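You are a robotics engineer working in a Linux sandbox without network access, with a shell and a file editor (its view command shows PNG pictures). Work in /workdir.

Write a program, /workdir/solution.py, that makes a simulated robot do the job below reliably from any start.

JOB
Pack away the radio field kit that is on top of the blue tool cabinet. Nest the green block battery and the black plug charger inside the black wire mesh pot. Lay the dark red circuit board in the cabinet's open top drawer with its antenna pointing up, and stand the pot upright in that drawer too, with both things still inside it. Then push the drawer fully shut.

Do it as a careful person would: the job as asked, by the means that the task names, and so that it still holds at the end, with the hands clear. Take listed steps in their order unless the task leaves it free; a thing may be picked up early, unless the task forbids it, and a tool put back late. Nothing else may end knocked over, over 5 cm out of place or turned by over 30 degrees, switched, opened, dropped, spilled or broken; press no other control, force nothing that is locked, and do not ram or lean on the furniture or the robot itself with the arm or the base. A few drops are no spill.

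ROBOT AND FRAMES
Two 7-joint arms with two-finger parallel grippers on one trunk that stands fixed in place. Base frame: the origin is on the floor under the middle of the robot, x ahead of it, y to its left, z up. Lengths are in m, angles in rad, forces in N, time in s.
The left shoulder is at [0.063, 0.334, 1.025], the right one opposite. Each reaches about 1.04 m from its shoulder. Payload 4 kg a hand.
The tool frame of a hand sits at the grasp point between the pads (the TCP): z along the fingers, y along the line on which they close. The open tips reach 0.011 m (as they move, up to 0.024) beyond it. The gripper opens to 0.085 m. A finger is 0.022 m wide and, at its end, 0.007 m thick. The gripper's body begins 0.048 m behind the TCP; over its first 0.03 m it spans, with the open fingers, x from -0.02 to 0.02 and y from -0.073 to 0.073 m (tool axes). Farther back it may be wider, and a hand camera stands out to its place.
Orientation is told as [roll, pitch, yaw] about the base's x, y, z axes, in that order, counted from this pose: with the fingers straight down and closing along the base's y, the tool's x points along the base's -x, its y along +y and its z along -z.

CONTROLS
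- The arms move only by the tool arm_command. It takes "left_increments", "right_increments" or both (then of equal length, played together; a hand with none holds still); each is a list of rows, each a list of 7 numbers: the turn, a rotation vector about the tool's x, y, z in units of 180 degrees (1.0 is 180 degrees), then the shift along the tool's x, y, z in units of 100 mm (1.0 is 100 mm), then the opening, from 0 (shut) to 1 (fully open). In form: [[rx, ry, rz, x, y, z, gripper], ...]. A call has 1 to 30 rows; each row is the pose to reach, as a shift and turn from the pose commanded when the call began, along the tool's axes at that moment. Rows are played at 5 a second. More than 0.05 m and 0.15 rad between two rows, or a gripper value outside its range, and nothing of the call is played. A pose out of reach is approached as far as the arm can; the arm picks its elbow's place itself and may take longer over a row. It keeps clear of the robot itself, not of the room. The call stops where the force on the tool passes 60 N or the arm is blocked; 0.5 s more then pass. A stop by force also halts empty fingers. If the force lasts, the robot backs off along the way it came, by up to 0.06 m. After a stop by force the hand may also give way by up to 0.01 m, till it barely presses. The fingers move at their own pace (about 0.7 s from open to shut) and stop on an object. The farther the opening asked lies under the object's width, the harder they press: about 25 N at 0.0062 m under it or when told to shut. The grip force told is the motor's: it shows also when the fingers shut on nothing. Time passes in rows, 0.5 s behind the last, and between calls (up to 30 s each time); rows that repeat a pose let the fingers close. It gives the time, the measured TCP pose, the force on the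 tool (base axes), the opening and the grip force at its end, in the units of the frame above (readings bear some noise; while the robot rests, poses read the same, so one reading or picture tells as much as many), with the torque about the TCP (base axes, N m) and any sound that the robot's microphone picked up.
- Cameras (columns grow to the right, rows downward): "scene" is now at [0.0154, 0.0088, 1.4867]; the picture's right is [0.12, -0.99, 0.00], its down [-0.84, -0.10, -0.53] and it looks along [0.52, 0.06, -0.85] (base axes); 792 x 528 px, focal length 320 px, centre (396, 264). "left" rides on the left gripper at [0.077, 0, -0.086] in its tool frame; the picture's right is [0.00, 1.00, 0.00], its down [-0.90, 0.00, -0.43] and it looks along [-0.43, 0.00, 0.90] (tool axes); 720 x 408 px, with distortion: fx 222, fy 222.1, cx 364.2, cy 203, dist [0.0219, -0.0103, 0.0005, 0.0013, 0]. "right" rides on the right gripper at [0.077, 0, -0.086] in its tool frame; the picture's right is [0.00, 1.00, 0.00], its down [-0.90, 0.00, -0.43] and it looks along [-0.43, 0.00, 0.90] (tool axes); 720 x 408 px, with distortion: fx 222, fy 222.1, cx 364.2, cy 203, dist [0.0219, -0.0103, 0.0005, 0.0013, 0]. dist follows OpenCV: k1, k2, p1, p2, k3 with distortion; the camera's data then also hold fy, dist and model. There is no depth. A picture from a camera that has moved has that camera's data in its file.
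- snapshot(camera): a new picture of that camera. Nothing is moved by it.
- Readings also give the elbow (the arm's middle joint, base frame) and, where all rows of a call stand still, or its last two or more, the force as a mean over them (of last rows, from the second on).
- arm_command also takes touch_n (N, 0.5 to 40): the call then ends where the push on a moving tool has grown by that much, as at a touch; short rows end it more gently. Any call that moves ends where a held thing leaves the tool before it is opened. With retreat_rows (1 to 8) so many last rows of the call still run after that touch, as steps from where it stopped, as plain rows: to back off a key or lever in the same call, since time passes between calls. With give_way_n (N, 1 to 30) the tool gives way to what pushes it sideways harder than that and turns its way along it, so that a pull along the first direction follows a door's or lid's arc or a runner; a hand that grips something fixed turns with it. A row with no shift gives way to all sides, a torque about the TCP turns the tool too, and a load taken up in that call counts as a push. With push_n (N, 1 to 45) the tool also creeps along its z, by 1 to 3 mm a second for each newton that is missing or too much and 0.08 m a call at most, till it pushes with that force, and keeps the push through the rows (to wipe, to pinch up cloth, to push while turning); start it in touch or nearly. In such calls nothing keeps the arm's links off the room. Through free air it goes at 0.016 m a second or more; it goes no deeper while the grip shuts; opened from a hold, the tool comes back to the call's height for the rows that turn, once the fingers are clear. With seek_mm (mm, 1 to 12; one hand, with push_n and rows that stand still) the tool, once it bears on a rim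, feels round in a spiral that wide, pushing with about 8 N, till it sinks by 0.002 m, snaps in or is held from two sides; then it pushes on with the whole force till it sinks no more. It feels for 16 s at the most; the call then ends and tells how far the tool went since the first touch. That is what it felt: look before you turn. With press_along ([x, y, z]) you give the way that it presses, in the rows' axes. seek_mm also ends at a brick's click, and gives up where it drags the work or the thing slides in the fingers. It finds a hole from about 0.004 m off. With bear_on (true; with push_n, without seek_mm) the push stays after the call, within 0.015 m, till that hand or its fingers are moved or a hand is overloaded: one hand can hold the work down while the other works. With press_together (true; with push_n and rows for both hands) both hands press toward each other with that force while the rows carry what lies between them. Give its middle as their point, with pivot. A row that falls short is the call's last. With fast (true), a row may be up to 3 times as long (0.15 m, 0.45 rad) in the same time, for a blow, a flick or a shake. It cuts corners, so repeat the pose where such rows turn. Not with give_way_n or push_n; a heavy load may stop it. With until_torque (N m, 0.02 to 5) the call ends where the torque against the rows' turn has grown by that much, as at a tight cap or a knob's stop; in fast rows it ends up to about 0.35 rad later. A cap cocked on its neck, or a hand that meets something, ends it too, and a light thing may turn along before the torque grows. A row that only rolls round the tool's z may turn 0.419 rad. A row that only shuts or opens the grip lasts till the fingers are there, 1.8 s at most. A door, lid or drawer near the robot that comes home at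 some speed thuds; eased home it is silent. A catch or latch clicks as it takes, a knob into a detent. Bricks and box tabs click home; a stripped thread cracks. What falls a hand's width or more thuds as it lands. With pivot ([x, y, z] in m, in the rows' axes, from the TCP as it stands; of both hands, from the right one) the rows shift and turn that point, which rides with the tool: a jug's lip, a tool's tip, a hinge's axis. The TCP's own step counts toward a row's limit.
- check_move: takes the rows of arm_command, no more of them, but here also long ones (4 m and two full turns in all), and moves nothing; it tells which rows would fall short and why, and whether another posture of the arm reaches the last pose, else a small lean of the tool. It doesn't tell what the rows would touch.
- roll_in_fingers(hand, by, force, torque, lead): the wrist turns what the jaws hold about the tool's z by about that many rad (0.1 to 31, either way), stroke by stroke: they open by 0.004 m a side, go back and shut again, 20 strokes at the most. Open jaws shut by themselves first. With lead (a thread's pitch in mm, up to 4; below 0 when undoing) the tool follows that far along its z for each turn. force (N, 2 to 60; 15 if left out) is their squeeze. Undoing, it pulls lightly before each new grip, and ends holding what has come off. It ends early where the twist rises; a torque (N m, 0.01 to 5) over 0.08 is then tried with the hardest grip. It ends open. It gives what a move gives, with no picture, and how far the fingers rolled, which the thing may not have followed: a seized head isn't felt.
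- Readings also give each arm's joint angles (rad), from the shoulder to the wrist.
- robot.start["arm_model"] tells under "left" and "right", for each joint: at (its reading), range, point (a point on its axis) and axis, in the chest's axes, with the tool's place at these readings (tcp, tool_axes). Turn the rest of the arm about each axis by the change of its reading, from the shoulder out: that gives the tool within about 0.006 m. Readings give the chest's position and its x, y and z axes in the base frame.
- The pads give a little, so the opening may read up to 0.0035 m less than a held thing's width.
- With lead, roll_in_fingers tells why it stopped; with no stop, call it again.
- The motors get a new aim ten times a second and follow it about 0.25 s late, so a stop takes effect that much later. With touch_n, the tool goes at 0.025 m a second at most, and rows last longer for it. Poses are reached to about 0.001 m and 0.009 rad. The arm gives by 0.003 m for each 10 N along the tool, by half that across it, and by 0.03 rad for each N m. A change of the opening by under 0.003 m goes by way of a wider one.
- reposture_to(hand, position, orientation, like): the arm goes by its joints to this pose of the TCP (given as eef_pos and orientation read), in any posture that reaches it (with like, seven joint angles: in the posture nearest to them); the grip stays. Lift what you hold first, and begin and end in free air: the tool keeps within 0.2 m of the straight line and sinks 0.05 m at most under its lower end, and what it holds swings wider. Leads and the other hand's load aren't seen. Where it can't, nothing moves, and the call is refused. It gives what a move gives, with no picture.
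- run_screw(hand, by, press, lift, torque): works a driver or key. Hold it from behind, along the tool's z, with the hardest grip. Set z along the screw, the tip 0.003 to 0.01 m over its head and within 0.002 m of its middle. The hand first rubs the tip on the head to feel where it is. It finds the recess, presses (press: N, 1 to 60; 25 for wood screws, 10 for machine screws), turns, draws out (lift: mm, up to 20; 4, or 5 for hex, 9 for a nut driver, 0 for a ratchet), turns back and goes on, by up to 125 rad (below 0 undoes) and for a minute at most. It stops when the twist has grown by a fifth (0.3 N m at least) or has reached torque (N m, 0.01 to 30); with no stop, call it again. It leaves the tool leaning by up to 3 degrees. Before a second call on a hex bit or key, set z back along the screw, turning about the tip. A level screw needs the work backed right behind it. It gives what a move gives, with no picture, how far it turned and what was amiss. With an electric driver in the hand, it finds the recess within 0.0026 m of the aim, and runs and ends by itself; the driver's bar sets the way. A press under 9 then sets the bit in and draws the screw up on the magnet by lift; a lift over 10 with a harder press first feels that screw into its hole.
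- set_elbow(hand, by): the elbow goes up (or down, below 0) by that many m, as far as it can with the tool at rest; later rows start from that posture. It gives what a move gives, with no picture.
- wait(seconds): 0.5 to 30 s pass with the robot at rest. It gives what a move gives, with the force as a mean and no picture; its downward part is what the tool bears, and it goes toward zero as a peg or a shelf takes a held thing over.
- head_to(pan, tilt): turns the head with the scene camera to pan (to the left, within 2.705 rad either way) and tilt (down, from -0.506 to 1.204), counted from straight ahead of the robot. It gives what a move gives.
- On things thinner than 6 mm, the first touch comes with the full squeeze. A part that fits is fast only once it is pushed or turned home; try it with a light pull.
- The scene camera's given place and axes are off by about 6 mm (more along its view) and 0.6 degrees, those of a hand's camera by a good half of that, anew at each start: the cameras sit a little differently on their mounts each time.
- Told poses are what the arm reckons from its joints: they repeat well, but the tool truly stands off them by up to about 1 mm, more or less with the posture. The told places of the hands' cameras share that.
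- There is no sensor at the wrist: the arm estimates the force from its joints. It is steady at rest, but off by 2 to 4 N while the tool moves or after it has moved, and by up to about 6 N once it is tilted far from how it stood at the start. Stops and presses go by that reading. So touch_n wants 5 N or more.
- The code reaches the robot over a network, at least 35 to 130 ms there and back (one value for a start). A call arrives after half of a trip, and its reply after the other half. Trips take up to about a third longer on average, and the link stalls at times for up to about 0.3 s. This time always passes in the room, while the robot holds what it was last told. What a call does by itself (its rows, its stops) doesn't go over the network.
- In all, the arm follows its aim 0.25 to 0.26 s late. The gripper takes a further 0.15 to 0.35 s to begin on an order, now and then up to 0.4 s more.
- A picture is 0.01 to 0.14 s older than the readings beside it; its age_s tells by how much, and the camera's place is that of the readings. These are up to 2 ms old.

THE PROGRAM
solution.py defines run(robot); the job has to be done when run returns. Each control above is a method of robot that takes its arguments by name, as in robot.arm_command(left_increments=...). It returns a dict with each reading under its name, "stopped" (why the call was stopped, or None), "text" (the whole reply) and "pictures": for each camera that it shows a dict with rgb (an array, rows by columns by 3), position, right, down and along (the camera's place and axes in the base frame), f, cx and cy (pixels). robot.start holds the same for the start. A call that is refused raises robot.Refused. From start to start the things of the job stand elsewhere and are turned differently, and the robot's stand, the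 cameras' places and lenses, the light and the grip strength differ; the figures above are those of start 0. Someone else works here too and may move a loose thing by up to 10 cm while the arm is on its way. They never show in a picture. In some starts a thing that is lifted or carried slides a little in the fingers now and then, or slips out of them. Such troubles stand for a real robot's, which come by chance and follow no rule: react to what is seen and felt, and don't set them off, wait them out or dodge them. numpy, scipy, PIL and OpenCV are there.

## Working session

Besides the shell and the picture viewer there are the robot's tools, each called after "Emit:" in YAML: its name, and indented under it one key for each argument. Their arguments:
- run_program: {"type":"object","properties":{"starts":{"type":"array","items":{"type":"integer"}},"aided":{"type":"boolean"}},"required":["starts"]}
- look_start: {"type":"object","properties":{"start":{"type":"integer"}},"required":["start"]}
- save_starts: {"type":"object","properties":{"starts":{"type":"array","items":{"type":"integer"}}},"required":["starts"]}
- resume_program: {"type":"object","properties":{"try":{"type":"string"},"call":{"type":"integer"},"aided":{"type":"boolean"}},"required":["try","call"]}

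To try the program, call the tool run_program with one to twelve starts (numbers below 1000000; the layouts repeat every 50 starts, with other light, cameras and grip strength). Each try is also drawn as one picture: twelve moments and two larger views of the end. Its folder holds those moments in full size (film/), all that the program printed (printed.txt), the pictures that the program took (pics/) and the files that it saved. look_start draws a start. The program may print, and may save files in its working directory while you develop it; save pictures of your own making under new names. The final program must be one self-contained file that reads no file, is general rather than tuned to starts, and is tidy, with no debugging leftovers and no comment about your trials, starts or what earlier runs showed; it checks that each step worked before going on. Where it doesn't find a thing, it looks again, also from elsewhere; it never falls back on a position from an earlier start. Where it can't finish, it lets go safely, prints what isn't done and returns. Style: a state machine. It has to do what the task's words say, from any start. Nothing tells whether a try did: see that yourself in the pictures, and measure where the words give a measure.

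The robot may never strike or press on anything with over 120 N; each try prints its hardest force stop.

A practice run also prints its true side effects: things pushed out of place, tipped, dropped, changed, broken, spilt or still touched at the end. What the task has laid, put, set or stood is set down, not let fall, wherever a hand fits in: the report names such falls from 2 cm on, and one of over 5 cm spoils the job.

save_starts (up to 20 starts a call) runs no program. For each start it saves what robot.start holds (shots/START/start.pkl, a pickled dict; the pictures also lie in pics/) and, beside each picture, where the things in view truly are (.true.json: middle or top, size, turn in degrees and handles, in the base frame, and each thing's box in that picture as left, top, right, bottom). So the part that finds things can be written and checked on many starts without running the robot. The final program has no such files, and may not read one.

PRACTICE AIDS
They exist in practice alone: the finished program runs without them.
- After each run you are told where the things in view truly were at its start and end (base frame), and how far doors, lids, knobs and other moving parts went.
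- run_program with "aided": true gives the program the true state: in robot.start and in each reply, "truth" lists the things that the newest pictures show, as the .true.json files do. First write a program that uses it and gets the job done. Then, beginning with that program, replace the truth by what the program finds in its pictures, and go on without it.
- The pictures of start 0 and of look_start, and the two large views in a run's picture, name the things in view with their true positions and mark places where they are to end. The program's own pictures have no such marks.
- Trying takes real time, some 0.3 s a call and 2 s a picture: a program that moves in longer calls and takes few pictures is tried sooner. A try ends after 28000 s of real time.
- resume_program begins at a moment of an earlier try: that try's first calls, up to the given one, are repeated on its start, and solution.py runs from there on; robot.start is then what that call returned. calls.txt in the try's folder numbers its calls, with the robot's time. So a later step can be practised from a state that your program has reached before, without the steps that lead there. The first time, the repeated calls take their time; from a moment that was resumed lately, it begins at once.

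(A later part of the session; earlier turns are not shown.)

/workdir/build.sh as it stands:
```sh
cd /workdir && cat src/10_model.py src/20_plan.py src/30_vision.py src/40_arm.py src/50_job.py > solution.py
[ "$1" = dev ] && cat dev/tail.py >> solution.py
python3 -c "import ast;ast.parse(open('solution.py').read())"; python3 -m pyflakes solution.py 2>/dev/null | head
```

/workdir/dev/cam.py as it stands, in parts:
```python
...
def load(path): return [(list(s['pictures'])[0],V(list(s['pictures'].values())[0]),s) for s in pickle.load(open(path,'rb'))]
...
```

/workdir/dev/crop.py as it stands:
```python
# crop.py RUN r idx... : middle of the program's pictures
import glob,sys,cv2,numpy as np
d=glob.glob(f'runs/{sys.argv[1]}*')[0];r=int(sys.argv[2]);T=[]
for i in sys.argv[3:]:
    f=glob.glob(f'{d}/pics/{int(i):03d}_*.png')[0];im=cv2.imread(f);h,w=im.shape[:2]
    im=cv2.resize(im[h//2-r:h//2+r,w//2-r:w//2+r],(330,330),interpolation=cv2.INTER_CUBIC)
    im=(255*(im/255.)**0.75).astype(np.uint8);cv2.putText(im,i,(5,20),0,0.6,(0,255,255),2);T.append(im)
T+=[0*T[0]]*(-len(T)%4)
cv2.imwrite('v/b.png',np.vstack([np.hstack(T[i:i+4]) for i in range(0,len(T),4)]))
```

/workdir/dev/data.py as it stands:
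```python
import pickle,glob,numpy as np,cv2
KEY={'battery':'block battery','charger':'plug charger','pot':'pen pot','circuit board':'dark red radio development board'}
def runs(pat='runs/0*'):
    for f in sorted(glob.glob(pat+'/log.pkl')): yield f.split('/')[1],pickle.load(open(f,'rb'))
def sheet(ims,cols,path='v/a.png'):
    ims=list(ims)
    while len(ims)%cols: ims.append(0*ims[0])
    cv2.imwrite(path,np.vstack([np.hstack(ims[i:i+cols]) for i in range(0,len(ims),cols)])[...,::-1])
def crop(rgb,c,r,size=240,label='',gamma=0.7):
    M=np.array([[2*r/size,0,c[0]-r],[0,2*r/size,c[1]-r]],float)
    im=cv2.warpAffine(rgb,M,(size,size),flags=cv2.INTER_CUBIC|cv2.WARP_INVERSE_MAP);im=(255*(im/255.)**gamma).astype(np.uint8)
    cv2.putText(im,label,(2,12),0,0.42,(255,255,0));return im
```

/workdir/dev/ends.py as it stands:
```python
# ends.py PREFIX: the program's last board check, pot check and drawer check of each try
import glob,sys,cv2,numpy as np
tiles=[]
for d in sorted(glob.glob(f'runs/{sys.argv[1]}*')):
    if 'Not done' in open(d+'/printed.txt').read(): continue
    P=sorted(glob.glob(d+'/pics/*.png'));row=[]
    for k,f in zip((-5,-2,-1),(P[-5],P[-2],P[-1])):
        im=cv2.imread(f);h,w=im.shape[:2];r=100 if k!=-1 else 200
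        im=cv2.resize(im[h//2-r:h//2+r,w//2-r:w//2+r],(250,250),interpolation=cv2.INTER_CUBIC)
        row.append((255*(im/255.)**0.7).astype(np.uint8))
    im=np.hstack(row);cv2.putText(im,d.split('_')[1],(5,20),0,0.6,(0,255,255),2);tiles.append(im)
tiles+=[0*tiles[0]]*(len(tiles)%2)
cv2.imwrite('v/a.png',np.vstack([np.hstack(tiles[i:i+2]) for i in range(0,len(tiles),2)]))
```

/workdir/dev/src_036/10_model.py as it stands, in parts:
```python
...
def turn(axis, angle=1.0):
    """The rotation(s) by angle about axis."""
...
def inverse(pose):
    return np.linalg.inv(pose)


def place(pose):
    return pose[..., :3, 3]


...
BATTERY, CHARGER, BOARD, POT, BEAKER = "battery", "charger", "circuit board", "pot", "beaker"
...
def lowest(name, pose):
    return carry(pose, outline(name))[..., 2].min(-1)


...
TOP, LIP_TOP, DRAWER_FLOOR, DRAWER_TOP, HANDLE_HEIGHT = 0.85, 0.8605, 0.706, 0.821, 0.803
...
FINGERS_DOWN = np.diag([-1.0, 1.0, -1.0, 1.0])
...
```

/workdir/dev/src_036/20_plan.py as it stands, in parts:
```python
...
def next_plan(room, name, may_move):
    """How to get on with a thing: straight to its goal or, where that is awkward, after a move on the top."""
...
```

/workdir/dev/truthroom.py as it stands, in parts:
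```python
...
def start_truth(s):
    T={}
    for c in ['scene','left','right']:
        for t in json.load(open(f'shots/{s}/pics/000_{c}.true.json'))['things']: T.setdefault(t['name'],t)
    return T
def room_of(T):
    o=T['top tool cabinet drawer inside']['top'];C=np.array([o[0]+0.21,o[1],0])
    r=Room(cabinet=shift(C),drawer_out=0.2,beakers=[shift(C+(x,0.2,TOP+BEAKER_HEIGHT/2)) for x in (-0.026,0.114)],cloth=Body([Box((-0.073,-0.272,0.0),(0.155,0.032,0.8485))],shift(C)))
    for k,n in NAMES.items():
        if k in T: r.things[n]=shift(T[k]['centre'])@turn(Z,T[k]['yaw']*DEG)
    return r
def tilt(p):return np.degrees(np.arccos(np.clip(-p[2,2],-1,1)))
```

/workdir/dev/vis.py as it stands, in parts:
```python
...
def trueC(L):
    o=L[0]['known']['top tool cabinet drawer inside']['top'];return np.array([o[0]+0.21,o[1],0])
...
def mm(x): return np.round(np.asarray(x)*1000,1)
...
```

Emit:
run_program:
  starts: [8001,8006,8012,8019,8022,8029,8035,8040,8044,8049]

```text
start 8001: the program ran to its end; ended at 508 s after 240 calls; force stops 0; side effects: none; picture: runs/036_start8001/film.png
truly, at the start (base frame, m): block battery middle [0.913, 0.032, 0.874], turned -87.0 degrees; pen pot middle [0.705, -0.098, 0.899], turned -114.0 degrees; plug charger middle [0.681, 0.173, 0.862], turned 116.0 degrees; dark red radio development board middle [0.725, -0.307, 0.858], turned 14.0 degrees; top tool cabinet drawer inside top [0.666, -0.09, 0.706], turned -90.0 degrees; top tool cabinet drawer middle [0.569, -0.09, 0.741], slid to 0.2 (shut 0.0, open 0.375)
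truly, at the end (base frame, m): block battery middle [0.78, -0.1, 0.719], turned -129.0 degrees; pen pot middle [0.789, -0.09, 0.755], turned -111.0 degrees; plug charger middle [0.798, -0.076, 0.755], turned 51.0 degrees; dark red radio development board middle [0.758, -0.301, 0.714], turned -1.0 degrees; top tool cabinet drawer middle [0.769, -0.09, 0.741], slid to 0.0 (shut 0.0, open 0.375); TARE key middle [0.611, 0.347, 0.822], slid to -0.0 (shut 0.0, open 0.002)
truly, parts that move: top tool cabinet drawer slides from 0 (shut) to 375 (open) mm: 200 at the start, -0 to 200 on the way, 0 at the end; TARE key slides from 0 (shut) to 2 (open) mm: -0 at the start, -0 to -0 on the way, -0 at the end; hot plate switch turns from -12 (shut) to 12 (open) degrees: -12 at the start, -12 to -12 on the way, -12 at the end; hot plate heat knob turns from -120 (shut) to 120 (open) degrees: -0 at the start, -0 to -0 on the way, -0 at the end; hot plate cooling rotor turns from 0 (shut) to 360 (open) degrees: 0 at the start, 0 to 0 on the way, 0 at the end
The battery is on a handier spot.
CARRY: the right arm did not get through: stopped in row 1 (right hand): the held thing left the tool; the commanded pose is now the measured one
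CARRY: the right arm did not get through: stopped in row 2 (right hand): the held thing left the tool; the commanded pose is now the measured one
The battery is in the pot.
The charger is in the pot.
The circuit board is in the drawer.
The pot is in the drawer.
The drawer is shut, and the job is done.

start 8006: the program ran to its end; ended at 295 s after 141 calls; force stops 0; side effects: none; picture: runs/036_start8006/film.png
truly, at the start (base frame, m): block battery middle [0.783, 0.085, 0.874], turned 116.0 degrees; pen pot middle [0.65, -0.015, 0.899], turned -104.0 degrees; plug charger middle [0.672, 0.204, 0.862], turned 58.0 degrees; dark red radio development board middle [0.665, -0.299, 0.858], turned 89.0 degrees; top tool cabinet drawer inside top [0.616, -0.04, 0.706], turned -90.0 degrees; top tool cabinet drawer middle [0.519, -0.04, 0.741], slid to 0.2 (shut 0.0, open 0.375); stub antenna middle [0.706, -0.262, 0.896], turned 89.0 degrees; radio module middle [0.697, -0.274, 0.867], turned 89.0 degrees; TARE key middle [0.561, 0.397, 0.822], slid to -0.0 (shut 0.0, open 0.002); empty beaker middle [0.8, 0.16, 0.897], turned -90.0 degrees
truly, at the end (base frame, m): block battery middle [0.759, 0.01, 0.735], turned -51.0 degrees; pen pot middle [0.742, -0.005, 0.755], turned -91.0 degrees; plug charger middle [0.736, -0.013, 0.728], turned 152.0 degrees; dark red radio development board middle [0.709, -0.214, 0.714], turned 179.0 degrees; top tool cabinet drawer middle [0.719, -0.04, 0.741], slid to -0.0 (shut 0.0, open 0.375); TARE key middle [0.561, 0.397, 0.822], slid to -0.0 (shut 0.0, open 0.002)
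truly, parts that move: top tool cabinet drawer slides from 0 (shut) to 375 (open) mm: 200 at the start, -0 to 200 on the way, -0 at the end; TARE key slides from 0 (shut) to 2 (open) mm: -0 at the start, -0 to -0 on the way, -0 at the end; hot plate switch turns from -12 (shut) to 12 (open) degrees: -12 at the start, -12 to -12 on the way, -12 at the end; hot plate heat knob turns from -120 (shut) to 120 (open) degrees: -0 at the start, -0 to -0 on the way, -0 at the end; hot plate cooling rotor turns from 0 (shut) to 360 (open) degrees: 0 at the start, 0 to 0 on the way, 0 at the end
The battery is in the pot.
The charger is in the pot.
The circuit board is in the drawer.
The pot is in the drawer.
The drawer is shut, and the job is done.

start 8012: the program ran to its end; ended at 406 s after 184 calls; force stops 0; side effects: none; picture: runs/036_start8012/film.png
truly, at the start (base frame, m): block battery middle [0.736, 0.041, 0.874], turned 87.0 degrees; pen pot middle [0.642, -0.109, 0.899], turned -105.0 degrees; plug charger middle [0.81, 0.202, 0.862], turned 66.0 degrees; dark red radio development board middle [0.637, -0.273, 0.858], turned -3.0 degrees; top tool cabinet drawer inside top [0.566, -0.09, 0.706], turned -90.0 degrees; top tool cabinet drawer middle [0.469, -0.09, 0.741], slid to 0.2 (shut 0.0, open 0.375); stub antenna middle [0.673, -0.315, 0.896], turned -3.0 degrees; radio module middle [0.66, -0.306, 0.867], turned -3.0 degrees; TARE key middle [0.511, 0.347, 0.822], slid to -0.0 (shut 0.0, open 0.002)
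truly, at the end (base frame, m): top tool cabinet drawer middle [0.669, -0.09, 0.741], slid to -0.0 (shut 0.0, open 0.375); TARE key middle [0.511, 0.347, 0.822], slid to -0.0 (shut 0.0, open 0.002); parts scale middle [0.565, 0.385, 0.811], turned -90.0 degrees; purple pasted board middle [0.565, 0.54, 0.801], turned -78.0 degrees
truly, parts that move: top tool cabinet drawer slides from 0 (shut) to 375 (open) mm: 200 at the start, -0 to 200 on the way, -0 at the end; TARE key slides from 0 (shut) to 2 (open) mm: -0 at the start, -0 to -0 on the way, -0 at the end; hot plate switch turns from -12 (shut) to 12 (open) degrees: -12 at the start, -12 to -12 on the way, -12 at the end; hot plate heat knob turns from -120 (shut) to 120 (open) degrees: -0 at the start, -0 to -0 on the way, -0 at the end; hot plate cooling rotor turns from 0 (shut) to 360 (open) degrees: 0 at the start, 0 to 0 on the way, 0 at the end; BTN1 button slides from 0 (shut) to 1 (open) mm: -0 at the start, -0 to -0 on the way, -0 at the end
The battery is in the pot.
The charger is on a handier spot.
The charger is in the pot.
The circuit board is in the drawer.
The pot is in the drawer.
The drawer is shut, and the job is done.

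start 8019: the program ran to its end; ended at 1033 s after 578 calls; force stops 0; side effects: charger on the floor; picture: runs/036_start8019/film.png
truly, at the start (base frame, m): block battery middle [0.75, 0.25, 0.874], turned 73.0 degrees; pen pot middle [0.717, 0.044, 0.899], turned 124.0 degrees; plug charger middle [0.697, 0.255, 0.862], turned -83.0 degrees; dark red radio development board middle [0.733, -0.268, 0.858], turned 91.0 degrees; top tool cabinet drawer inside top [0.666, 0.01, 0.706], turned -90.0 degrees; top tool cabinet drawer middle [0.569, 0.01, 0.741], slid to 0.2 (shut 0.0, open 0.375); TARE key middle [0.611, 0.447, 0.822], slid to -0.0 (shut 0.0, open 0.002)
truly, at the end (base frame, m): block battery middle [0.717, 0.046, 0.863], turned -63.0 degrees; pen pot middle [0.71, 0.045, 0.899], turned 124.0 degrees; plug charger middle [0.307, -0.059, 0.012], turned -61.0 degrees; dark red radio development board middle [0.733, -0.268, 0.858], turned 91.0 degrees; top tool cabinet drawer inside top [0.666, 0.01, 0.706], turned -90.0 degrees; top tool cabinet drawer middle [0.569, 0.01, 0.741], slid to 0.2 (shut 0.0, open 0.375); TARE key middle [0.611, 0.447, 0.822], slid to -0.0 (shut 0.0, open 0.002)
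truly, parts that move: top tool cabinet drawer slides from 0 (shut) to 375 (open) mm: 200 at the start, 200 to 200 on the way, 200 at the end; TARE key slides from 0 (shut) to 2 (open) mm: -0 at the start, -0 to -0 on the way, -0 at the end; hot plate switch turns from -12 (shut) to 12 (open) degrees: -12 at the start, -12 to -12 on the way, -12 at the end; hot plate heat knob turns from -120 (shut) to 120 (open) degrees: -0 at the start, -0 to -0 on the way, -0 at the end; hot plate cooling rotor turns from 0 (shut) to 360 (open) degrees: 0 at the start, 0 to 0 on the way, 0 at the end
The battery is in the pot.
CARRY: the left arm did not get through: stopped in row 12 (left hand): the held thing left the tool; the commanded pose is now the measured one
TAKE_STOCK: the charger is not to be seen
INSPECT: the charger is not where it should be
INSPECT: the charger is not where it should be
TAKE_STOCK: the charger is not to be seen
The charger has been moved.
INSPECT: the charger is not where it should be
TAKE_STOCK: the charger is not to be seen
INSPECT: the charger is not where it should be
The charger has been moved.
INSPECT: the charger is not where it should be
INSPECT: the charger is not where it should be
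INSPECT: the charger is not where it should be
TAKE_STOCK: the charger is not to be seen
INSPECT: the charger is not where it should be
Not done: the charger is not in the pot; the circuit board is not in the drawer; the pot is not in the drawer; the drawer is not shut.

start 8022: the program ran to its end; ended at 300 s after 149 calls; force stops 0; side effects: none; picture: runs/036_start8022/film.png
truly, at the start (base frame, m): block battery middle [0.859, 0.027, 0.874], turned 174.0 degrees; pen pot middle [0.767, 0.029, 0.899], turned 8.0 degrees; plug charger middle [0.815, 0.198, 0.862], turned 101.0 degrees; dark red radio development board middle [0.782, -0.241, 0.858], turned 81.0 degrees; top tool cabinet drawer inside top [0.716, -0.04, 0.706], turned -90.0 degrees; top tool cabinet drawer middle [0.619, -0.04, 0.741], slid to 0.2 (shut 0.0, open 0.375)
truly, at the end (base frame, m): block battery middle [0.835, -0.027, 0.735], turned -126.0 degrees; pen pot middle [0.841, -0.007, 0.755], turned 27.0 degrees; plug charger middle [0.851, 0.005, 0.781], turned 10.0 degrees; dark red radio development board middle [0.824, -0.215, 0.714], turned 156.0 degrees; top tool cabinet drawer middle [0.819, -0.04, 0.741], slid to -0.0 (shut 0.0, open 0.375)
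truly, parts that move: top tool cabinet drawer slides from 0 (shut) to 375 (open) mm: 200 at the start, -0 to 200 on the way, -0 at the end; TARE key slides from 0 (shut) to 2 (open) mm: -0 at the start, -0 to -0 on the way, -0 at the end; hot plate switch turns from -12 (shut) to 12 (open) degrees: -12 at the start, -12 to -12 on the way, -12 at the end; hot plate heat knob turns from -120 (shut) to 120 (open) degrees: -0 at the start, -0 to -0 on the way, -0 at the end; hot plate cooling rotor turns from 0 (shut) to 360 (open) degrees: 0 at the start, 0 to 0 on the way, 0 at the end; second tool cabinet drawer slides from 0 (shut) to 375 (open) mm: 0 at the start, 0 to 0 on the way, 0 at the end
The pot is on a handier spot.
The battery is in the pot.
The charger is in the pot.
The circuit board is in the drawer.
The pot is in the drawer.
The drawer is shut, and the job is done.

start 8029: the program ran to its end; ended at 400 s after 184 calls; force stops 0; side effects: none; picture: runs/036_start8029/film.png
truly, at the start (base frame, m): block battery middle [0.794, 0.199, 0.874], turned 3.0 degrees; pen pot middle [0.839, 0.014, 0.899], turned 46.0 degrees; plug charger middle [0.871, 0.145, 0.862], turned -61.0 degrees; dark red radio development board middle [0.811, -0.215, 0.858], turned 165.0 degrees; top tool cabinet drawer inside top [0.766, 0.01, 0.706], turned -90.0 degrees; top tool cabinet drawer middle [0.669, 0.01, 0.741], slid to 0.2 (shut 0.0, open 0.375); stub antenna middle [0.784, -0.167, 0.896], turned 165.0 degrees
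truly, at the end (base frame, m): block battery middle [0.887, -0.002, 0.719], turned 79.0 degrees; pen pot middle [0.882, 0.002, 0.755], turned 86.0 degrees; plug charger middle [0.88, 0.003, 0.74], turned -123.0 degrees; dark red radio development board middle [0.863, -0.205, 0.714], turned 46.0 degrees; top tool cabinet drawer middle [0.869, 0.01, 0.741], slid to -0.0 (shut 0.0, open 0.375)
truly, parts that move: top tool cabinet drawer slides from 0 (shut) to 375 (open) mm: 200 at the start, -0 to 200 on the way, -0 at the end; TARE key slides from 0 (shut) to 2 (open) mm: -0 at the start, -0 to -0 on the way, -0 at the end; hot plate switch turns from -12 (shut) to 12 (open) degrees: -12 at the start, -12 to -12 on the way, -12 at the end; hot plate heat knob turns from -120 (shut) to 120 (open) degrees: -0 at the start, -0 to -0 on the way, -0 at the end
The charger has been moved.
The battery is in the pot.
The charger is in the pot.
The circuit board is in the drawer.
The pot is in the drawer.
The drawer is shut, and the job is done.

start 8035: the program ran to its end; ended at 294 s after 133 calls; force stops 0; side effects: none; picture: runs/036_start8035/film.png
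truly, at the start (base frame, m): block battery middle [0.823, 0.112, 0.874], turned -83.0 degrees; pen pot middle [0.635, 0.056, 0.899], turned -106.0 degrees; plug charger middle [0.638, 0.238, 0.862], turned -107.0 degrees; dark red radio development board middle [0.633, -0.218, 0.858], turned 149.0 degrees; top tool cabinet drawer inside top [0.566, 0.01, 0.706], turned -90.0 degrees; top tool cabinet drawer middle [0.469, 0.01, 0.741], slid to 0.2 (shut 0.0, open 0.375); stub antenna middle [0.621, -0.164, 0.896], turned 149.0 degrees; radio module middle [0.628, -0.178, 0.867], turned 149.0 degrees
truly, at the end (base frame, m): block battery middle [0.674, 0.079, 0.719], turned 13.0 degrees; pen pot middle [0.69, 0.08, 0.755], turned -119.0 degrees; plug charger middle [0.694, 0.085, 0.737], turned 127.0 degrees; dark red radio development board middle [0.657, -0.125, 0.714], turned 178.0 degrees; top tool cabinet drawer middle [0.669, 0.01, 0.741], slid to -0.0 (shut 0.0, open 0.375); TARE key middle [0.511, 0.447, 0.822], slid to -0.0 (shut 0.0, open 0.002); parts scale middle [0.565, 0.485, 0.811], turned -90.0 degrees
truly, parts that move: top tool cabinet drawer slides from 0 (shut) to 375 (open) mm: 200 at the start, -0 to 200 on the way, -0 at the end; TARE key slides from 0 (shut) to 2 (open) mm: -0 at the start, -0 to -0 on the way, -0 at the end; hot plate switch turns from -12 (shut) to 12 (open) degrees: -12 at the start, -12 to -12 on the way, -12 at the end; hot plate heat knob turns from -120 (shut) to 120 (open) degrees: -0 at the start, -0 to -0 on the way, -0 at the end; hot plate cooling rotor turns from 0 (shut) to 360 (open) degrees: 0 at the start, 0 to 0 on the way, 0 at the end
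The battery is in the pot.
The charger is in the pot.
The circuit board is in the drawer.
The pot is in the drawer.
The drawer is shut, and the job is done.

start 8040: the program ran to its end; ended at 314 s after 155 calls; force stops 0; side effects: none; picture: runs/036_start8040/film.png
truly, at the start (base frame, m): block battery middle [0.602, -0.014, 0.874], turned -149.0 degrees; pen pot middle [0.547, -0.116, 0.899], turned 170.0 degrees; plug charger middle [0.564, 0.196, 0.862], turned 33.0 degrees; dark red radio development board middle [0.572, -0.323, 0.858], turned -70.0 degrees; top tool cabinet drawer inside top [0.516, -0.09, 0.706], turned -90.0 degrees; top tool cabinet drawer middle [0.419, -0.09, 0.741], slid to 0.2 (shut 0.0, open 0.375); stub antenna middle [0.547, -0.372, 0.896], turned -70.0 degrees; radio module middle [0.551, -0.357, 0.867], turned -70.0 degrees; empty beaker middle [0.7, 0.11, 0.897], turned -90.0 degrees
truly, at the end (base frame, m): top tool cabinet drawer middle [0.619, -0.09, 0.741], slid to -0.0 (shut 0.0, open 0.375); TARE key middle [0.461, 0.347, 0.822], slid to -0.0 (shut 0.0, open 0.002); parts scale middle [0.515, 0.385, 0.811], turned -90.0 degrees; purple pasted board middle [0.515, 0.54, 0.801], turned -78.0 degrees
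truly, parts that move: top tool cabinet drawer slides from 0 (shut) to 375 (open) mm: 200 at the start, -0 to 200 on the way, -0 at the end; TARE key slides from 0 (shut) to 2 (open) mm: -0 at the start, -0 to -0 on the way, -0 at the end; hot plate switch turns from -12 (shut) to 12 (open) degrees: -12 at the start, -12 to -12 on the way, -12 at the end; hot plate heat knob turns from -120 (shut) to 120 (open) degrees: -0 at the start, -0 to -0 on the way, -0 at the end; hot plate cooling rotor turns from 0 (shut) to 360 (open) degrees: 0 at the start, 0 to 0 on the way, 0 at the end
The battery is in the pot.
The charger has been moved.
The charger is in the pot.
The circuit board is in the drawer.
The pot is in the drawer.
The drawer is shut, and the job is done.

start 8044: the program ran to its end; ended at 421 s after 185 calls; force stops 0; side effects: none; picture: runs/036_start8044/film.png
truly, at the start (base frame, m): block battery middle [0.913, 0.146, 0.874], turned 81.0 degrees; pen pot middle [0.83, 0.103, 0.899], turned -82.0 degrees; plug charger middle [0.71, 0.228, 0.862], turned -13.0 degrees; dark red radio development board middle [0.73, -0.183, 0.858], turned 142.0 degrees; top tool cabinet drawer inside top [0.666, 0.01, 0.706], turned -90.0 degrees; top tool cabinet drawer middle [0.569, 0.01, 0.741], slid to 0.2 (shut 0.0, open 0.375)
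truly, at the end (base frame, m): top tool cabinet drawer middle [0.769, 0.01, 0.741], slid to -0.0 (shut 0.0, open 0.375); TARE key middle [0.611, 0.447, 0.822], slid to -0.0 (shut 0.0, open 0.002)
truly, parts that move: top tool cabinet drawer slides from 0 (shut) to 375 (open) mm: 200 at the start, -0 to 200 on the way, -0 at the end; TARE key slides from 0 (shut) to 2 (open) mm: -0 at the start, -0 to -0 on the way, -0 at the end; hot plate switch turns from -12 (shut) to 12 (open) degrees: -12 at the start, -12 to -12 on the way, -12 at the end; hot plate heat knob turns from -120 (shut) to 120 (open) degrees: -0 at the start, -0 to -0 on the way, -0 at the end; hot plate cooling rotor turns from 0 (shut) to 360 (open) degrees: 0 at the start, 0 to 0 on the way, 0 at the end; development board RESET button slides from 0 (shut) to 1 (open) mm: -0 at the start, -0 to -0 on the way, -0 at the end; second tool cabinet drawer slides from 0 (shut) to 375 (open) mm: 0 at the start, 0 to 0 on the way, 0 at the end
The pot is on a handier spot.
The battery is on a handier spot.
The battery is in the pot.
The charger is in the pot.
The circuit board is in the drawer.
The pot is in the drawer.
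The drawer is shut, and the job is done.

start 8049: the program ran to its end; ended at 274 s after 131 calls; force stops 0; side effects: none; picture: runs/036_start8049/film.png
truly, at the start (base frame, m): block battery middle [0.928, 0.082, 0.874], turned -59.0 degrees; pen pot middle [0.743, -0.062, 0.899], turned 8.0 degrees; plug charger middle [0.796, 0.07, 0.862], turned -158.0 degrees; dark red radio development board middle [0.731, -0.274, 0.859], turned -94.0 degrees; top tool cabinet drawer inside top [0.716, -0.04, 0.706], turned -90.0 degrees; top tool cabinet drawer middle [0.619, -0.04, 0.741], slid to 0.2 (shut 0.0, open 0.375); stub antenna middle [0.69, -0.309, 0.899], turned -94.0 degrees; radio module middle [0.699, -0.297, 0.87], turned -94.0 degrees
truly, at the end (base frame, m): block battery middle [0.836, -0.016, 0.719], turned -109.0 degrees; pen pot middle [0.845, -0.011, 0.755], turned 15.0 degrees; plug charger middle [0.845, -0.009, 0.74], turned 120.0 degrees; dark red radio development board middle [0.808, -0.215, 0.714], turned -18.0 degrees; top tool cabinet drawer middle [0.819, -0.04, 0.741], slid to -0.0 (shut 0.0, open 0.375)
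truly, parts that move: top tool cabinet drawer slides from 0 (shut) to 375 (open) mm: 200 at the start, -0 to 200 on the way, -0 at the end; TARE key slides from 0 (shut) to 2 (open) mm: -0 at the start, -0 to -0 on the way, -0 at the end; hot plate switch turns from -12 (shut) to 12 (open) degrees: -12 at the start, -12 to -12 on the way, -12 at the end; hot plate heat knob turns from -120 (shut) to 120 (open) degrees: -0 at the start, -0 to -0 on the way, -0 at the end; hot plate cooling rotor turns from 0 (shut) to 360 (open) degrees: 0 at the start, 0 to 0 on the way, 0 at the end; BTN0 button slides from 0 (shut) to 1 (open) mm: -0 at the start, -0 to -0 on the way, -0 at the end; second tool cabinet drawer slides from 0 (shut) to 375 (open) mm: 0 at the start, 0 to 0 on the way, 0 at the end
The battery is in the pot.
The charger is in the pot.
The circuit board is in the drawer.
The pot is in the drawer.
The drawer is shut, and the job is done.
```

```bash
cd /workdir && md5sum solution.py && diff -r src dev/src_036 && cmp solution.py runs/036_start8019/solution.py && python3 dev/ends.py 036; ls runs/036_start8019/pics/*.png | sed 's/.*\///' | head -24 | tr '\n' ' '; sed -n 42,66p runs/036_start8019/calls.txt | tr '\n' ';'; ls runs/036_start8019/film
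```

```text
ad9f2c71618d8864415ea600f67e52b9  solution.py
000_left.png 000_right.png 000_scene.png 006_scene.png 011_right.png 016_right.png 024_left.png 029_left.png 034_left.png 038_left.png 051_left.png 061_left.png 068_left.png 073_left.png 089_right.png 092_right.png 097_right.png 105_left.png 109_left.png 113_left.png 117_left.png 126_right.png 129_right.png 135_right.png 42 95.6 s arm_command;43 99.2 s arm_command;44 100.2 s arm_command;45 102.2 s arm_command;46 102.3 s snapshot;47 105.3 s arm_command;48 107.5 s arm_command;49 109.7 s arm_command;50 111.7 s arm_command;51 113.0 s set_elbow;52 113.1 s snapshot;53 115.5 s arm_command;54 117.7 s arm_command;55 119.9 s arm_command;56 120.0 s snapshot;57 123.1 s arm_command;58 124.9 s arm_command;59 126.0 s arm_command;60 129.4 s arm_command;61 130.6 s arm_command;62 131.8 s arm_command;63 132.7 s arm_command;64 134.9 s arm_command;65 137.1 s arm_command;66 138.2 s arm_command;00_0s.png
01_33s.png
02_76s.png
03_115s.png
04_166s.png
05_240s.png
06_338s.png
07_468s.png
08_643s.png
09_753s.png
10_885s.png
11_1033s.png
```

View /workdir/v/a.png

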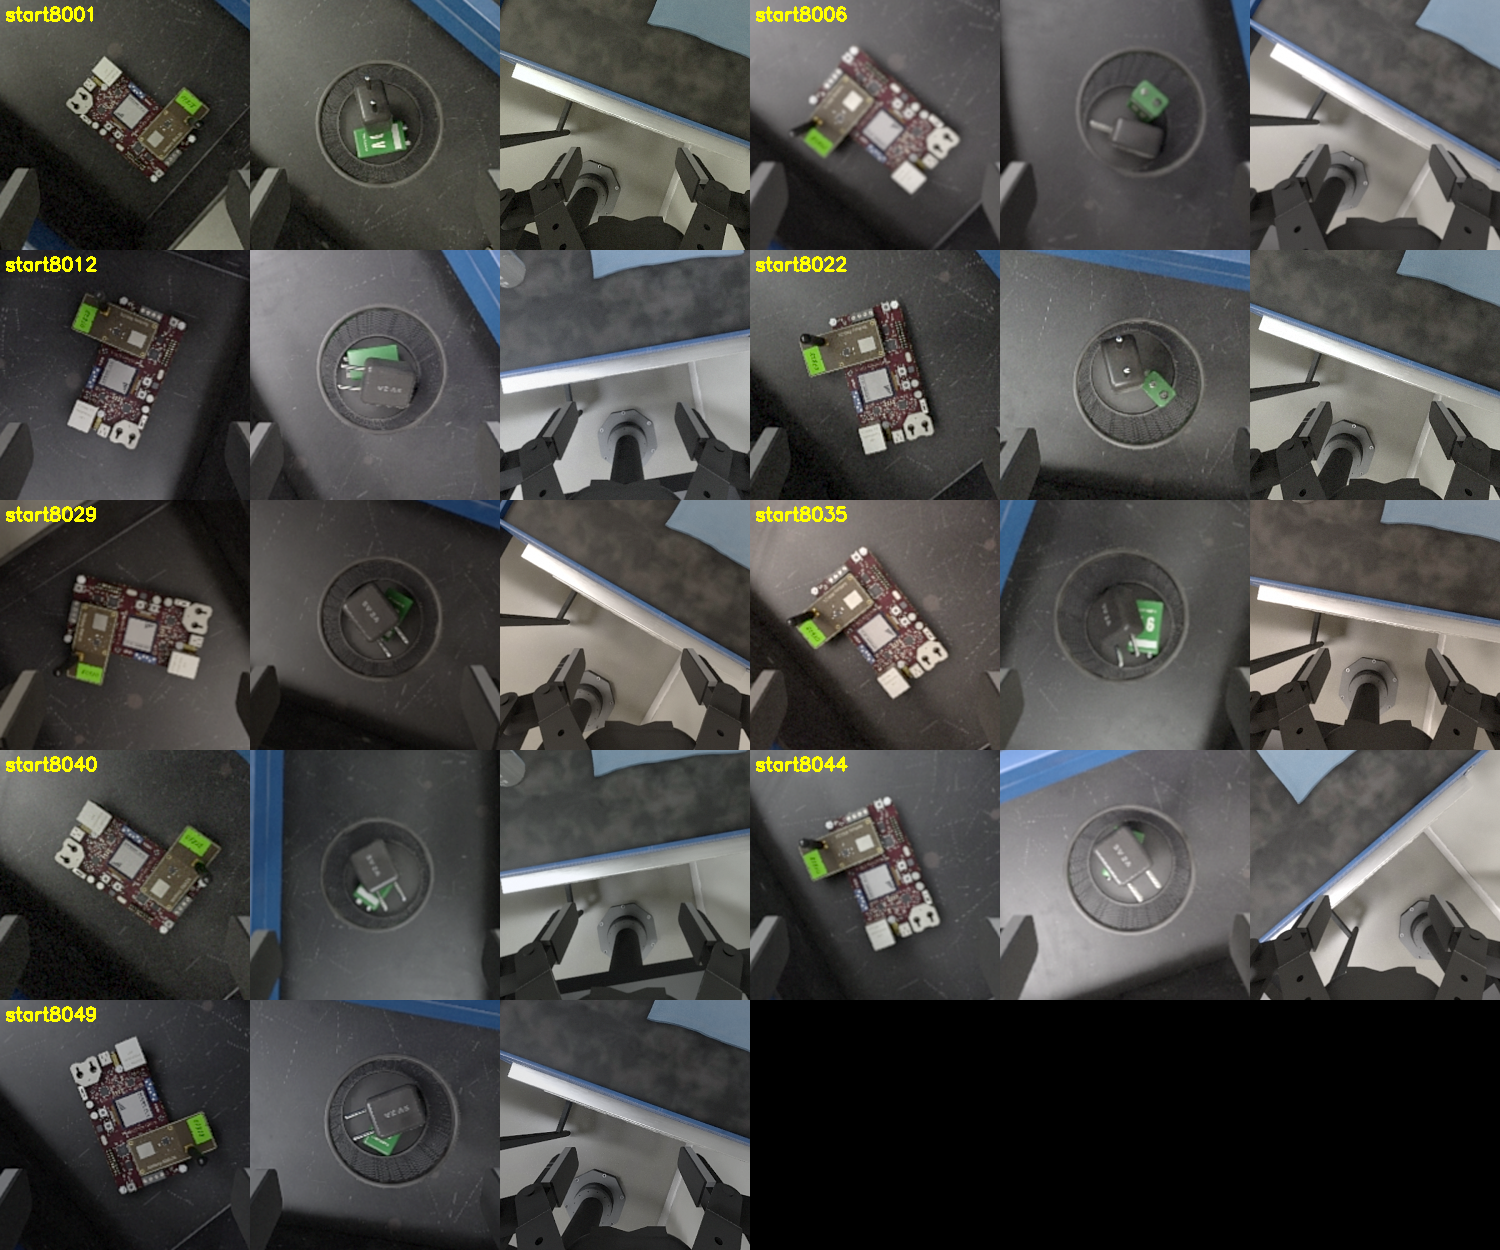

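View /workdir/runs/036_start8019/film.png

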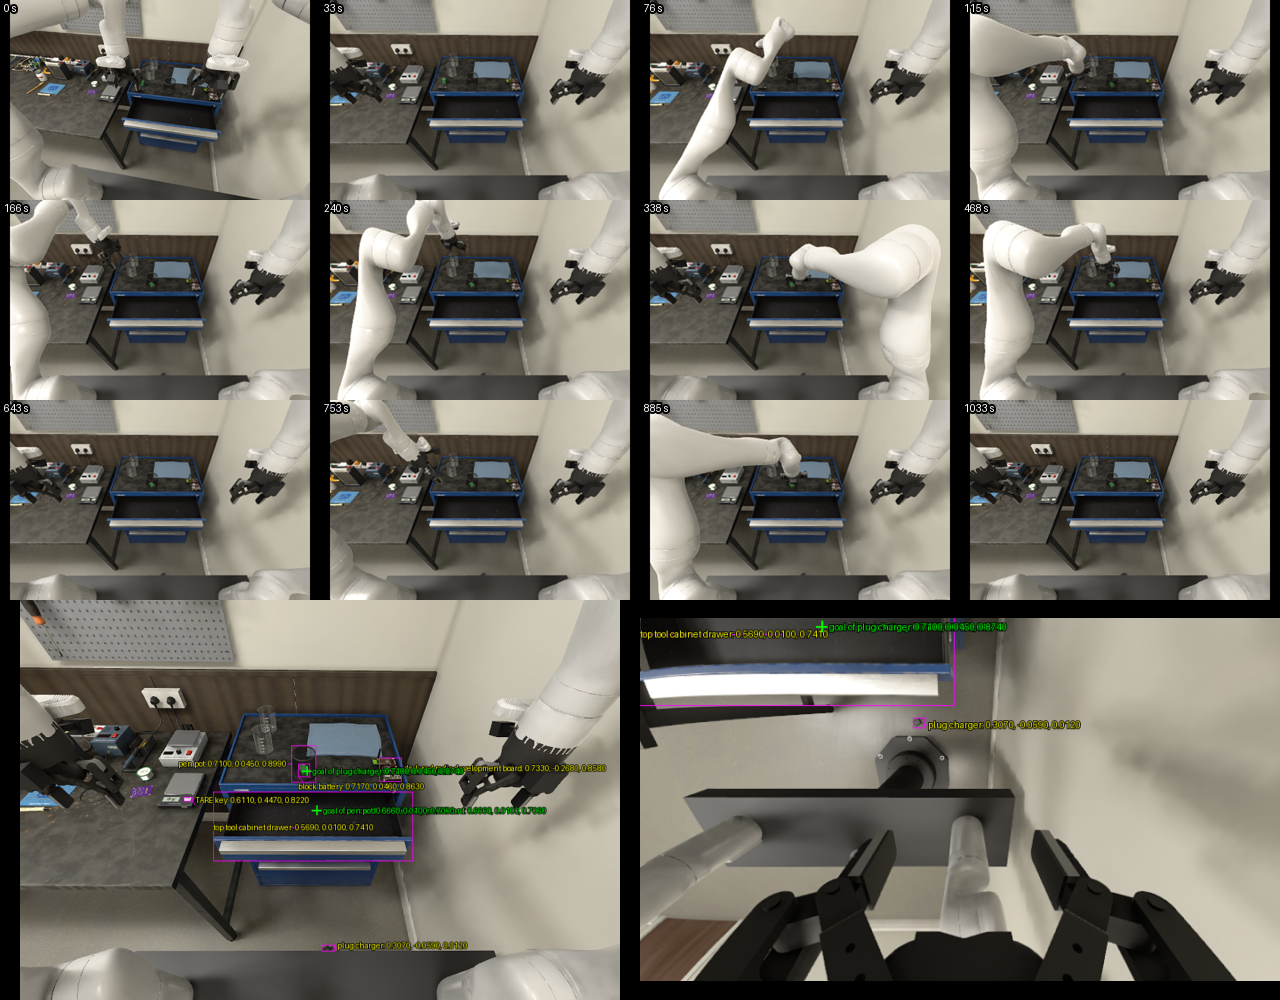

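```bash
cd /workdir && cat > dev/u7.py <<'E'
exec(open('dev/vis.py').read())
import glob,re
for d in sorted(glob.glob('runs/01[5-8]_*')+glob.glob('runs/02[589]_*')+glob.glob('runs/03*')):
    try: T=[l for l in open(d+'/trace.txt') if ' calls ' in l];C=pickle.load(open(d+'/calls.pkl','rb'));L=pickle.load(open(d+'/log.pkl','rb'))
    except: continue
    cab=trueC(L)
    for g,a,b in zip(T,T[1:],T[2:]):
        if g.startswith('grasp') and a.startswith('carry') and b.startswith('recover'):
            m=re.search(r'calls (\d+)-(\d+) .*cpu\d+ (.*) (left|right) (\w+) c',a);i,j,name,side=int(m[1]),int(m[2]),m[3],m[4]
            if name not in (BATTERY,CHARGER): continue
            r0=C[i-1][2];r=C[j-1][2];p=np.array(r[side+'_eef_pos'])-cab
            E=[e for e in L if e['call']>j and KEY[name] in e['truth']]
            q=np.array(E[0]['truth'][KEY[name]]['centre'])-cab if E else p*np.nan
            o=r[side+'_orientation'];z=(turn(Z,o[2])@turn(Y,o[1])@turn(X,o[0])@FINGERS_DOWN)[:3,2]
            print(d[5:8],d[14:],name[:3],'F%.0f'%r0[side+'_gripper_force'],'at',mm(p-[0,0,.85]).round(),'z',z.round(1),'went',mm((q-p)[:2]).round(),'level %.3f'%q[2])
E
python3 dev/u7.py
cat > solution.py <<'E'
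def run(robot):
    r=robot.start
    print({k:v for k,v in r.items() if k.startswith('left_') and 'joint' not in k});print(r.get('text','')[:600])
    for _ in range(1):
        s=robot.snapshot(camera='scene');print([(t['name'],t.get('centre')) for t in s.get('truth',[]) if 'charger' in t['name']])
E
```

```text
016 136 bat F24 at [-99.  50. 144.] z [ 0.5 -0.2 -0.9] went [27. 12.] level 0.874
017 1002 cha F20 at [-134.   -2.  178.] z [ 0.1 -0.  -1. ] went [40. 70.] level 0.862
018 1018 bat F43 at [-176.  258.  168.] z [ 0.5  0.3 -0.8] went [157.  22.] level 0.859
018 1018 cha F43 at [-139.   -3.  161.] z [ 0.1  0.4 -0.9] went [109. -36.] level 0.867
018 1029 bat F23 at [-164.   90.  171.] z [ 0.5 -0.1 -0.8] went [-7. 65.] level 0.874
018 1031 bat F38 at [-130.  -29.  192.] z [ 0.3 -0.3 -0.9] went [ 64. 152.] level 0.859
025 1039 bat F20 at [-173.  -50.  179.] z [ 0.  -0.1 -1. ] went [-211.  285.] level 0.715
028 2022 cha F43 at [-188.  240.  127.] z [ 0.5  0.5 -0.7] went [50. 42.] level 0.868
029 4000 bat F24 at [-135.  266.  121.] z [ 0.5  0.4 -0.8] went [ -2. -14.] level 0.859
029 4002 bat F33 at [-128.  139.  124.] z [ 0.6  0.1 -0.8] went [ -2. -29.] level 0.859
029 4011 bat F25 at [-75. 286. 107.] z [ 0.7  0.2 -0.7] went [ 2. -3.] level 0.874
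030 5015 cha F28 at [-102.  141.   90.] z [-0.  -0.1 -1. ] went [ -7. -10.] level 0.862
030 5015 cha F27 at [-108.  136.  100.] z [ 0.1  0.1 -1. ] went [ 2. -0.] level 0.862
031 6009 bat F35 at [-182.  238.  174.] z [ 0.3 -0.  -1. ] went [  17. -296.] level 0.874
031 6009 bat F34 at [-179.   21.  170.] z [ 0.5  0.3 -0.8] went [ -20. -148.] level 0.863
031 6009 bat F34 at [-187.  -61.  131.] z [ 0.6  0.1 -0.8] went [  2. -12.] level 0.863
031 6009 cha F34 at [-174.  236.  179.] z [ 0.3 -0.  -0.9] went [   9. -194.] level 0.862
031 6009 cha F34 at [-173.   40.  129.] z [ 0.6 -0.  -0.8] went [-11. -69.] level 0.862
031 6036 bat F26 at [-165.  -13.  180.] z [ 0.4 -0.2 -0.9] went [ -1. 214.] level 0.874
031 6036 bat F27 at [-158.   47.  198.] z [ 0.4  0.2 -0.9] went [203. -39.] level 0.864
031 6036 cha F27 at [-170.  248.  106.] z [ 0.6  0.3 -0.7] went [6. 0.] level 0.862
031 6036 cha F27 at [-156.   35.  191.] z [ 0.4 -0.2 -0.9] went [ 14. 226.] level 0.862
034 92 cha F35 at [-180.  278.   78.] z [ 0.3 -0.4 -0.9] went [ 19. -22.] level 0.868
034 92 cha F35 at [-187.  274.  143.] z [ 0.5 -0.4 -0.7] went [ 14. -40.] level 0.862
```

Emit:
resume_program:
  try: "036_start8019"
  call: 60
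  aided: true

```text
start 8019: the program ran to its end; ended at 130 s after 1 calls; force stops 0; side effects: charger on the floor; picture: runs/037_start8019/film.png
truly, at the start (base frame, m): block battery middle [0.75, 0.25, 0.874], turned 73.0 degrees; pen pot middle [0.717, 0.044, 0.899], turned 124.0 degrees; plug charger middle [0.697, 0.255, 0.862], turned -83.0 degrees; dark red radio development board middle [0.733, -0.268, 0.858], turned 91.0 degrees; top tool cabinet drawer inside top [0.666, 0.01, 0.706], turned -90.0 degrees; top tool cabinet drawer middle [0.569, 0.01, 0.741], slid to 0.2 (shut 0.0, open 0.375); TARE key middle [0.611, 0.447, 0.822], slid to -0.0 (shut 0.0, open 0.002)
truly, at the end (base frame, m): block battery middle [0.717, 0.046, 0.863], turned -63.0 degrees; pen pot middle [0.71, 0.045, 0.899], turned 124.0 degrees; plug charger middle [0.578, 0.301, 0.058], turned -9.0 degrees; dark red radio development board middle [0.733, -0.268, 0.858], turned 91.0 degrees; top tool cabinet drawer inside top [0.666, 0.01, 0.706], turned -90.0 degrees; top tool cabinet drawer middle [0.569, 0.01, 0.741], slid to 0.2 (shut 0.0, open 0.375); empty beaker middle [0.85, 0.21, 0.897], turned -90.0 degrees; TARE key middle [0.611, 0.447, 0.822], slid to -0.0 (shut 0.0, open 0.002); parts scale middle [0.665, 0.485, 0.811], turned -90.0 degrees; hot plate switch middle [0.836, 0.508, 0.844], turned to -12.0 degrees (shut -12.0, open 12.0); beaker of nuts middle [0.99, 0.21, 0.897], turned -90.0 degrees; hot plate heat knob middle [0.834, 0.546, 0.849], turned to -0.0 degrees (shut -120.0, open 120.0); hot plate middle [0.89, 0.55, 0.841], turned -90.0 degrees; purple pasted board middle [0.665, 0.64, 0.801], turned -78.0 degrees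; solder reel middle [0.745, 0.655, 0.813], turned -70.0 degrees
truly, parts that move: top tool cabinet drawer slides from 0 (shut) to 375 (open) mm: 200 at the start, 200 to 200 on the way, 200 at the end; TARE key slides from 0 (shut) to 2 (open) mm: -0 at the start, -0 to -0 on the way, -0 at the end; hot plate heat knob turns from -120 (shut) to 120 (open) degrees: -0 at the start, -0 to -0 on the way, -0 at the end; hot plate switch turns from -12 (shut) to 12 (open) degrees: -12 at the start, -12 to -12 on the way, -12 at the end
{'left_eef_pos': [0.6969, 0.2722, 0.9975], 'left_orientation': [-0.002, -0.396, -1.494], 'left_ft_force': [-0.2, 0.2, 1.3], 'left_moment': [0.02, -0.13, -0.12], 'left_grip_width': 0.0, 'left_gripper_force': 36.3, 'left_elbow': [0.377, 0.3491, 1.3011]}
clock: 129.4
left_eef_pos: [0.6969, 0.2722, 0.9975]
left_orientation: [-0.002, -0.396, -1.494]
left_ft_force: [-0.2, 0.2, 1.3]
left_moment: [0.02, -0.13, -0.12]
left_grip_width: 0.0
left_gripper_force: 36.3
left_joint angles: [-0.042, 0.853, 0.166, 0.778, -0.52, 1.555, -1.477]
left_elbow: [0.377, 0.3491, 1.3011]
right_eef_pos: [0.32, -0.3187, 1.1499]
right_orientation: [-0.005, -0.003, 3.14]
right_ft_force: [-1.4, 0.8, 1.4]
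right_moment: [-0.19, -0.18, -0.09]
right_grip_width: 0.085
right_gripper_force: 0.0
right_joint angles: [0.4, -0.141, 0.304, 1.649, 0.037, 1.628, -0.101]
right_elbow: [0.0
[('plug charger', [0.597, 0.322, 0.054])]
```

```bash
cd /workdir && sh build.sh && md5sum solution.py && python3 dev/crop.py 036_start8019 200 61 68 73 89
```

```text
ad9f2c71618d8864415ea600f67e52b9  solution.py
```

View /workdir/v/b.png

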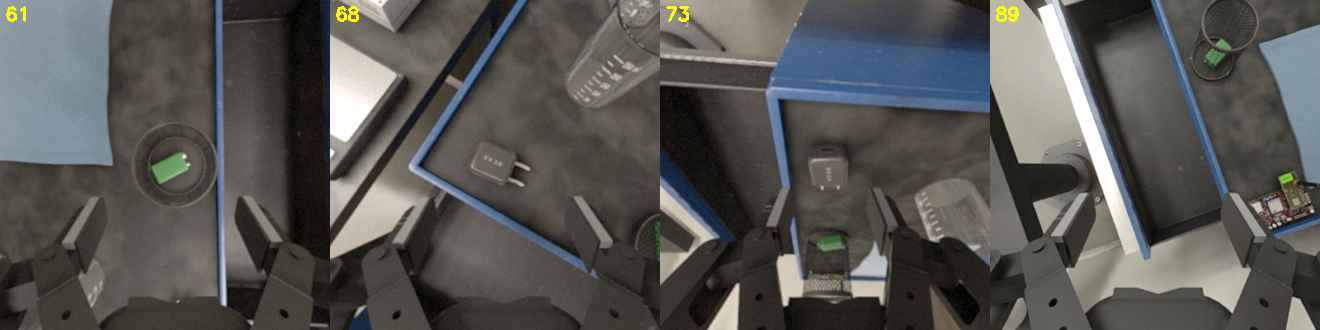

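```bash
cd /workdir && cat > dev/t6.py <<'E'
# t6.py a b : the plans for the small things: tilt, fall, and how near the side edges the load goes while high
import sys,os
S=os.environ.get('SRC','src')
for f in(S+'/10_model.py',S+'/20_plan.py','dev/truthroom.py'):exec(open(f).read())
def stats(r,p):
    g=p.grasp;H=p.down@g.hold;P=np.concatenate(p.legs)@g.hold
    h=lowest(g.name,P)-TOP;c=place(inverse(r.cabinet)@P)
    y=np.abs(c[h>0.07,1]).max(initial=0)
    s=f' {g.name[:3]} c{g.cost:.0f}>{p.cost:.0f}'
    if p.goal is nestings:
        s+=f' fall{1000*(lowest(g.name,H)-0.854):.0f}'
        if g.name==BATTERY: s+=f' tilt{np.degrees(np.arccos(abs(H[2,2]))):.0f}'
    else: s+='M'
    return s+(f' h{1000*h.max():.0f} y{1000*y:.0f}' if g.name!=POT else '')
ks=range(int(sys.argv[1]),int(sys.argv[2])) if len(sys.argv)==3 else map(int,sys.argv[1].split(','))
for k in ks:
    r=room_of(start_truth(k));out='';t=time.time()
    for n in (BATTERY,CHARGER):
        moves=Counter()
        while True:
            p=next_plan(r,n,lambda t:moves[t]<2)
            if not p: out+=' NONE';break
            out+=stats(r,p)+' |';g=p.grasp
            if p.goal is nestings: del r.things[n];r.nested.add(n);break
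            r.things[g.name]=p.down@g.hold;moves[g.name]+=1
    print(k,f'{time.time()-t:.0f}s',out,flush=True)
E
cat > dev/t6sum.py <<'E'
import sys,re,numpy as np
for tag in sys.argv[1:]:
    T=open(f'v/t6_{tag}a.txt').read()+open(f'v/t6_{tag}b.txt').read();L=T.splitlines()
    g=lambda p:np.array(list(map(int,re.findall(p,T))))
    print(tag,len(L),'NONE',T.count('NONE'),'moves',T.count('M'),'cpu',g(r' (\d+)s').mean().round(1))
    print(' tilt<38',[(int(l.split()[0]),int(re.search(r'tilt(\d+)',l)[1])) for l in L if int(re.search(r'tilt(\d+)',l)[1])<38])
    print(' fall',np.percentile(g(r'fall(\d+)'),[50,90,100]),'y high',np.percentile(g(r' y(\d+)'),[50,75,90,100]),'n y>220:',(g(r' y(\d+)')>220).sum(),'h',np.percentile(g(r' h(\d+)'),[10,50,90]))
E
cat > dev/t6.sh <<'E'
export OMP_NUM_THREADS=1 OPENBLAS_NUM_THREADS=1
python3 dev/t6.py 0 25 > v/t6_$1a.txt 2>&1 & python3 dev/t6.py 25 50 > v/t6_$1b.txt 2>&1; wait; python3 dev/t6sum.py $1
E
sh dev/t6.sh old; grep -hE 'tilt([0-9]|[12][0-9]) ' v/t6_old?.txt
```

```text
old 50 NONE 0 moves 16 cpu 6.5
 tilt<38 [(1, 28), (3, 3), (4, 32), (6, 34), (10, 8), (17, 34), (22, 29), (24, 37), (30, 15), (31, 32), (33, 35), (35, 30), (36, 28), (37, 33), (38, 33), (40, 37), (42, 13), (46, 23), (47, 28)]
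 fall [37. 47. 58.] y high [175.  260.  284.9 324. ] n y>220: 45 h [128. 139. 143.]
1 11s  bat c11>5M h128 y160 | bat c0>6 fall29 tilt28 h138 y160 | cha c6>5 fall27 h138 y242 |
3 7s  bat c0>9 fall42 tilt3 h141 y93 | cha c2>11 fall58 h138 y199 |
10 2s  bat c0>8 fall39 tilt8 h141 y276 | cha c0>9 fall44 h142 y205 |
22 7s  pot c1>5M | bat c0>8 fall47 tilt29 h139 y69 | cha c2>10 fall54 h139 y238 |
30 3s  bat c1>7 fall31 tilt15 h148 y90 | cha c0>6 fall38 h139 y231 |
36 9s  bat c3>8 fall47 tilt28 h139 y114 | cha c20>2M h118 y284 | cha c0>7 fall32 h143 y260 |
42 9s  bat c0>7 fall36 tilt13 h139 y140 | cha c18>2M h118 y260 | cha c1>9 fall42 h138 y260 |
46 4s  bat c0>6 fall32 tilt23 h138 y285 | cha c3>8 fall48 h143 y147 |
47 3s  bat c0>6 fall29 tilt28 h141 y204 | cha c0>6 fall27 h141 y291 |
```

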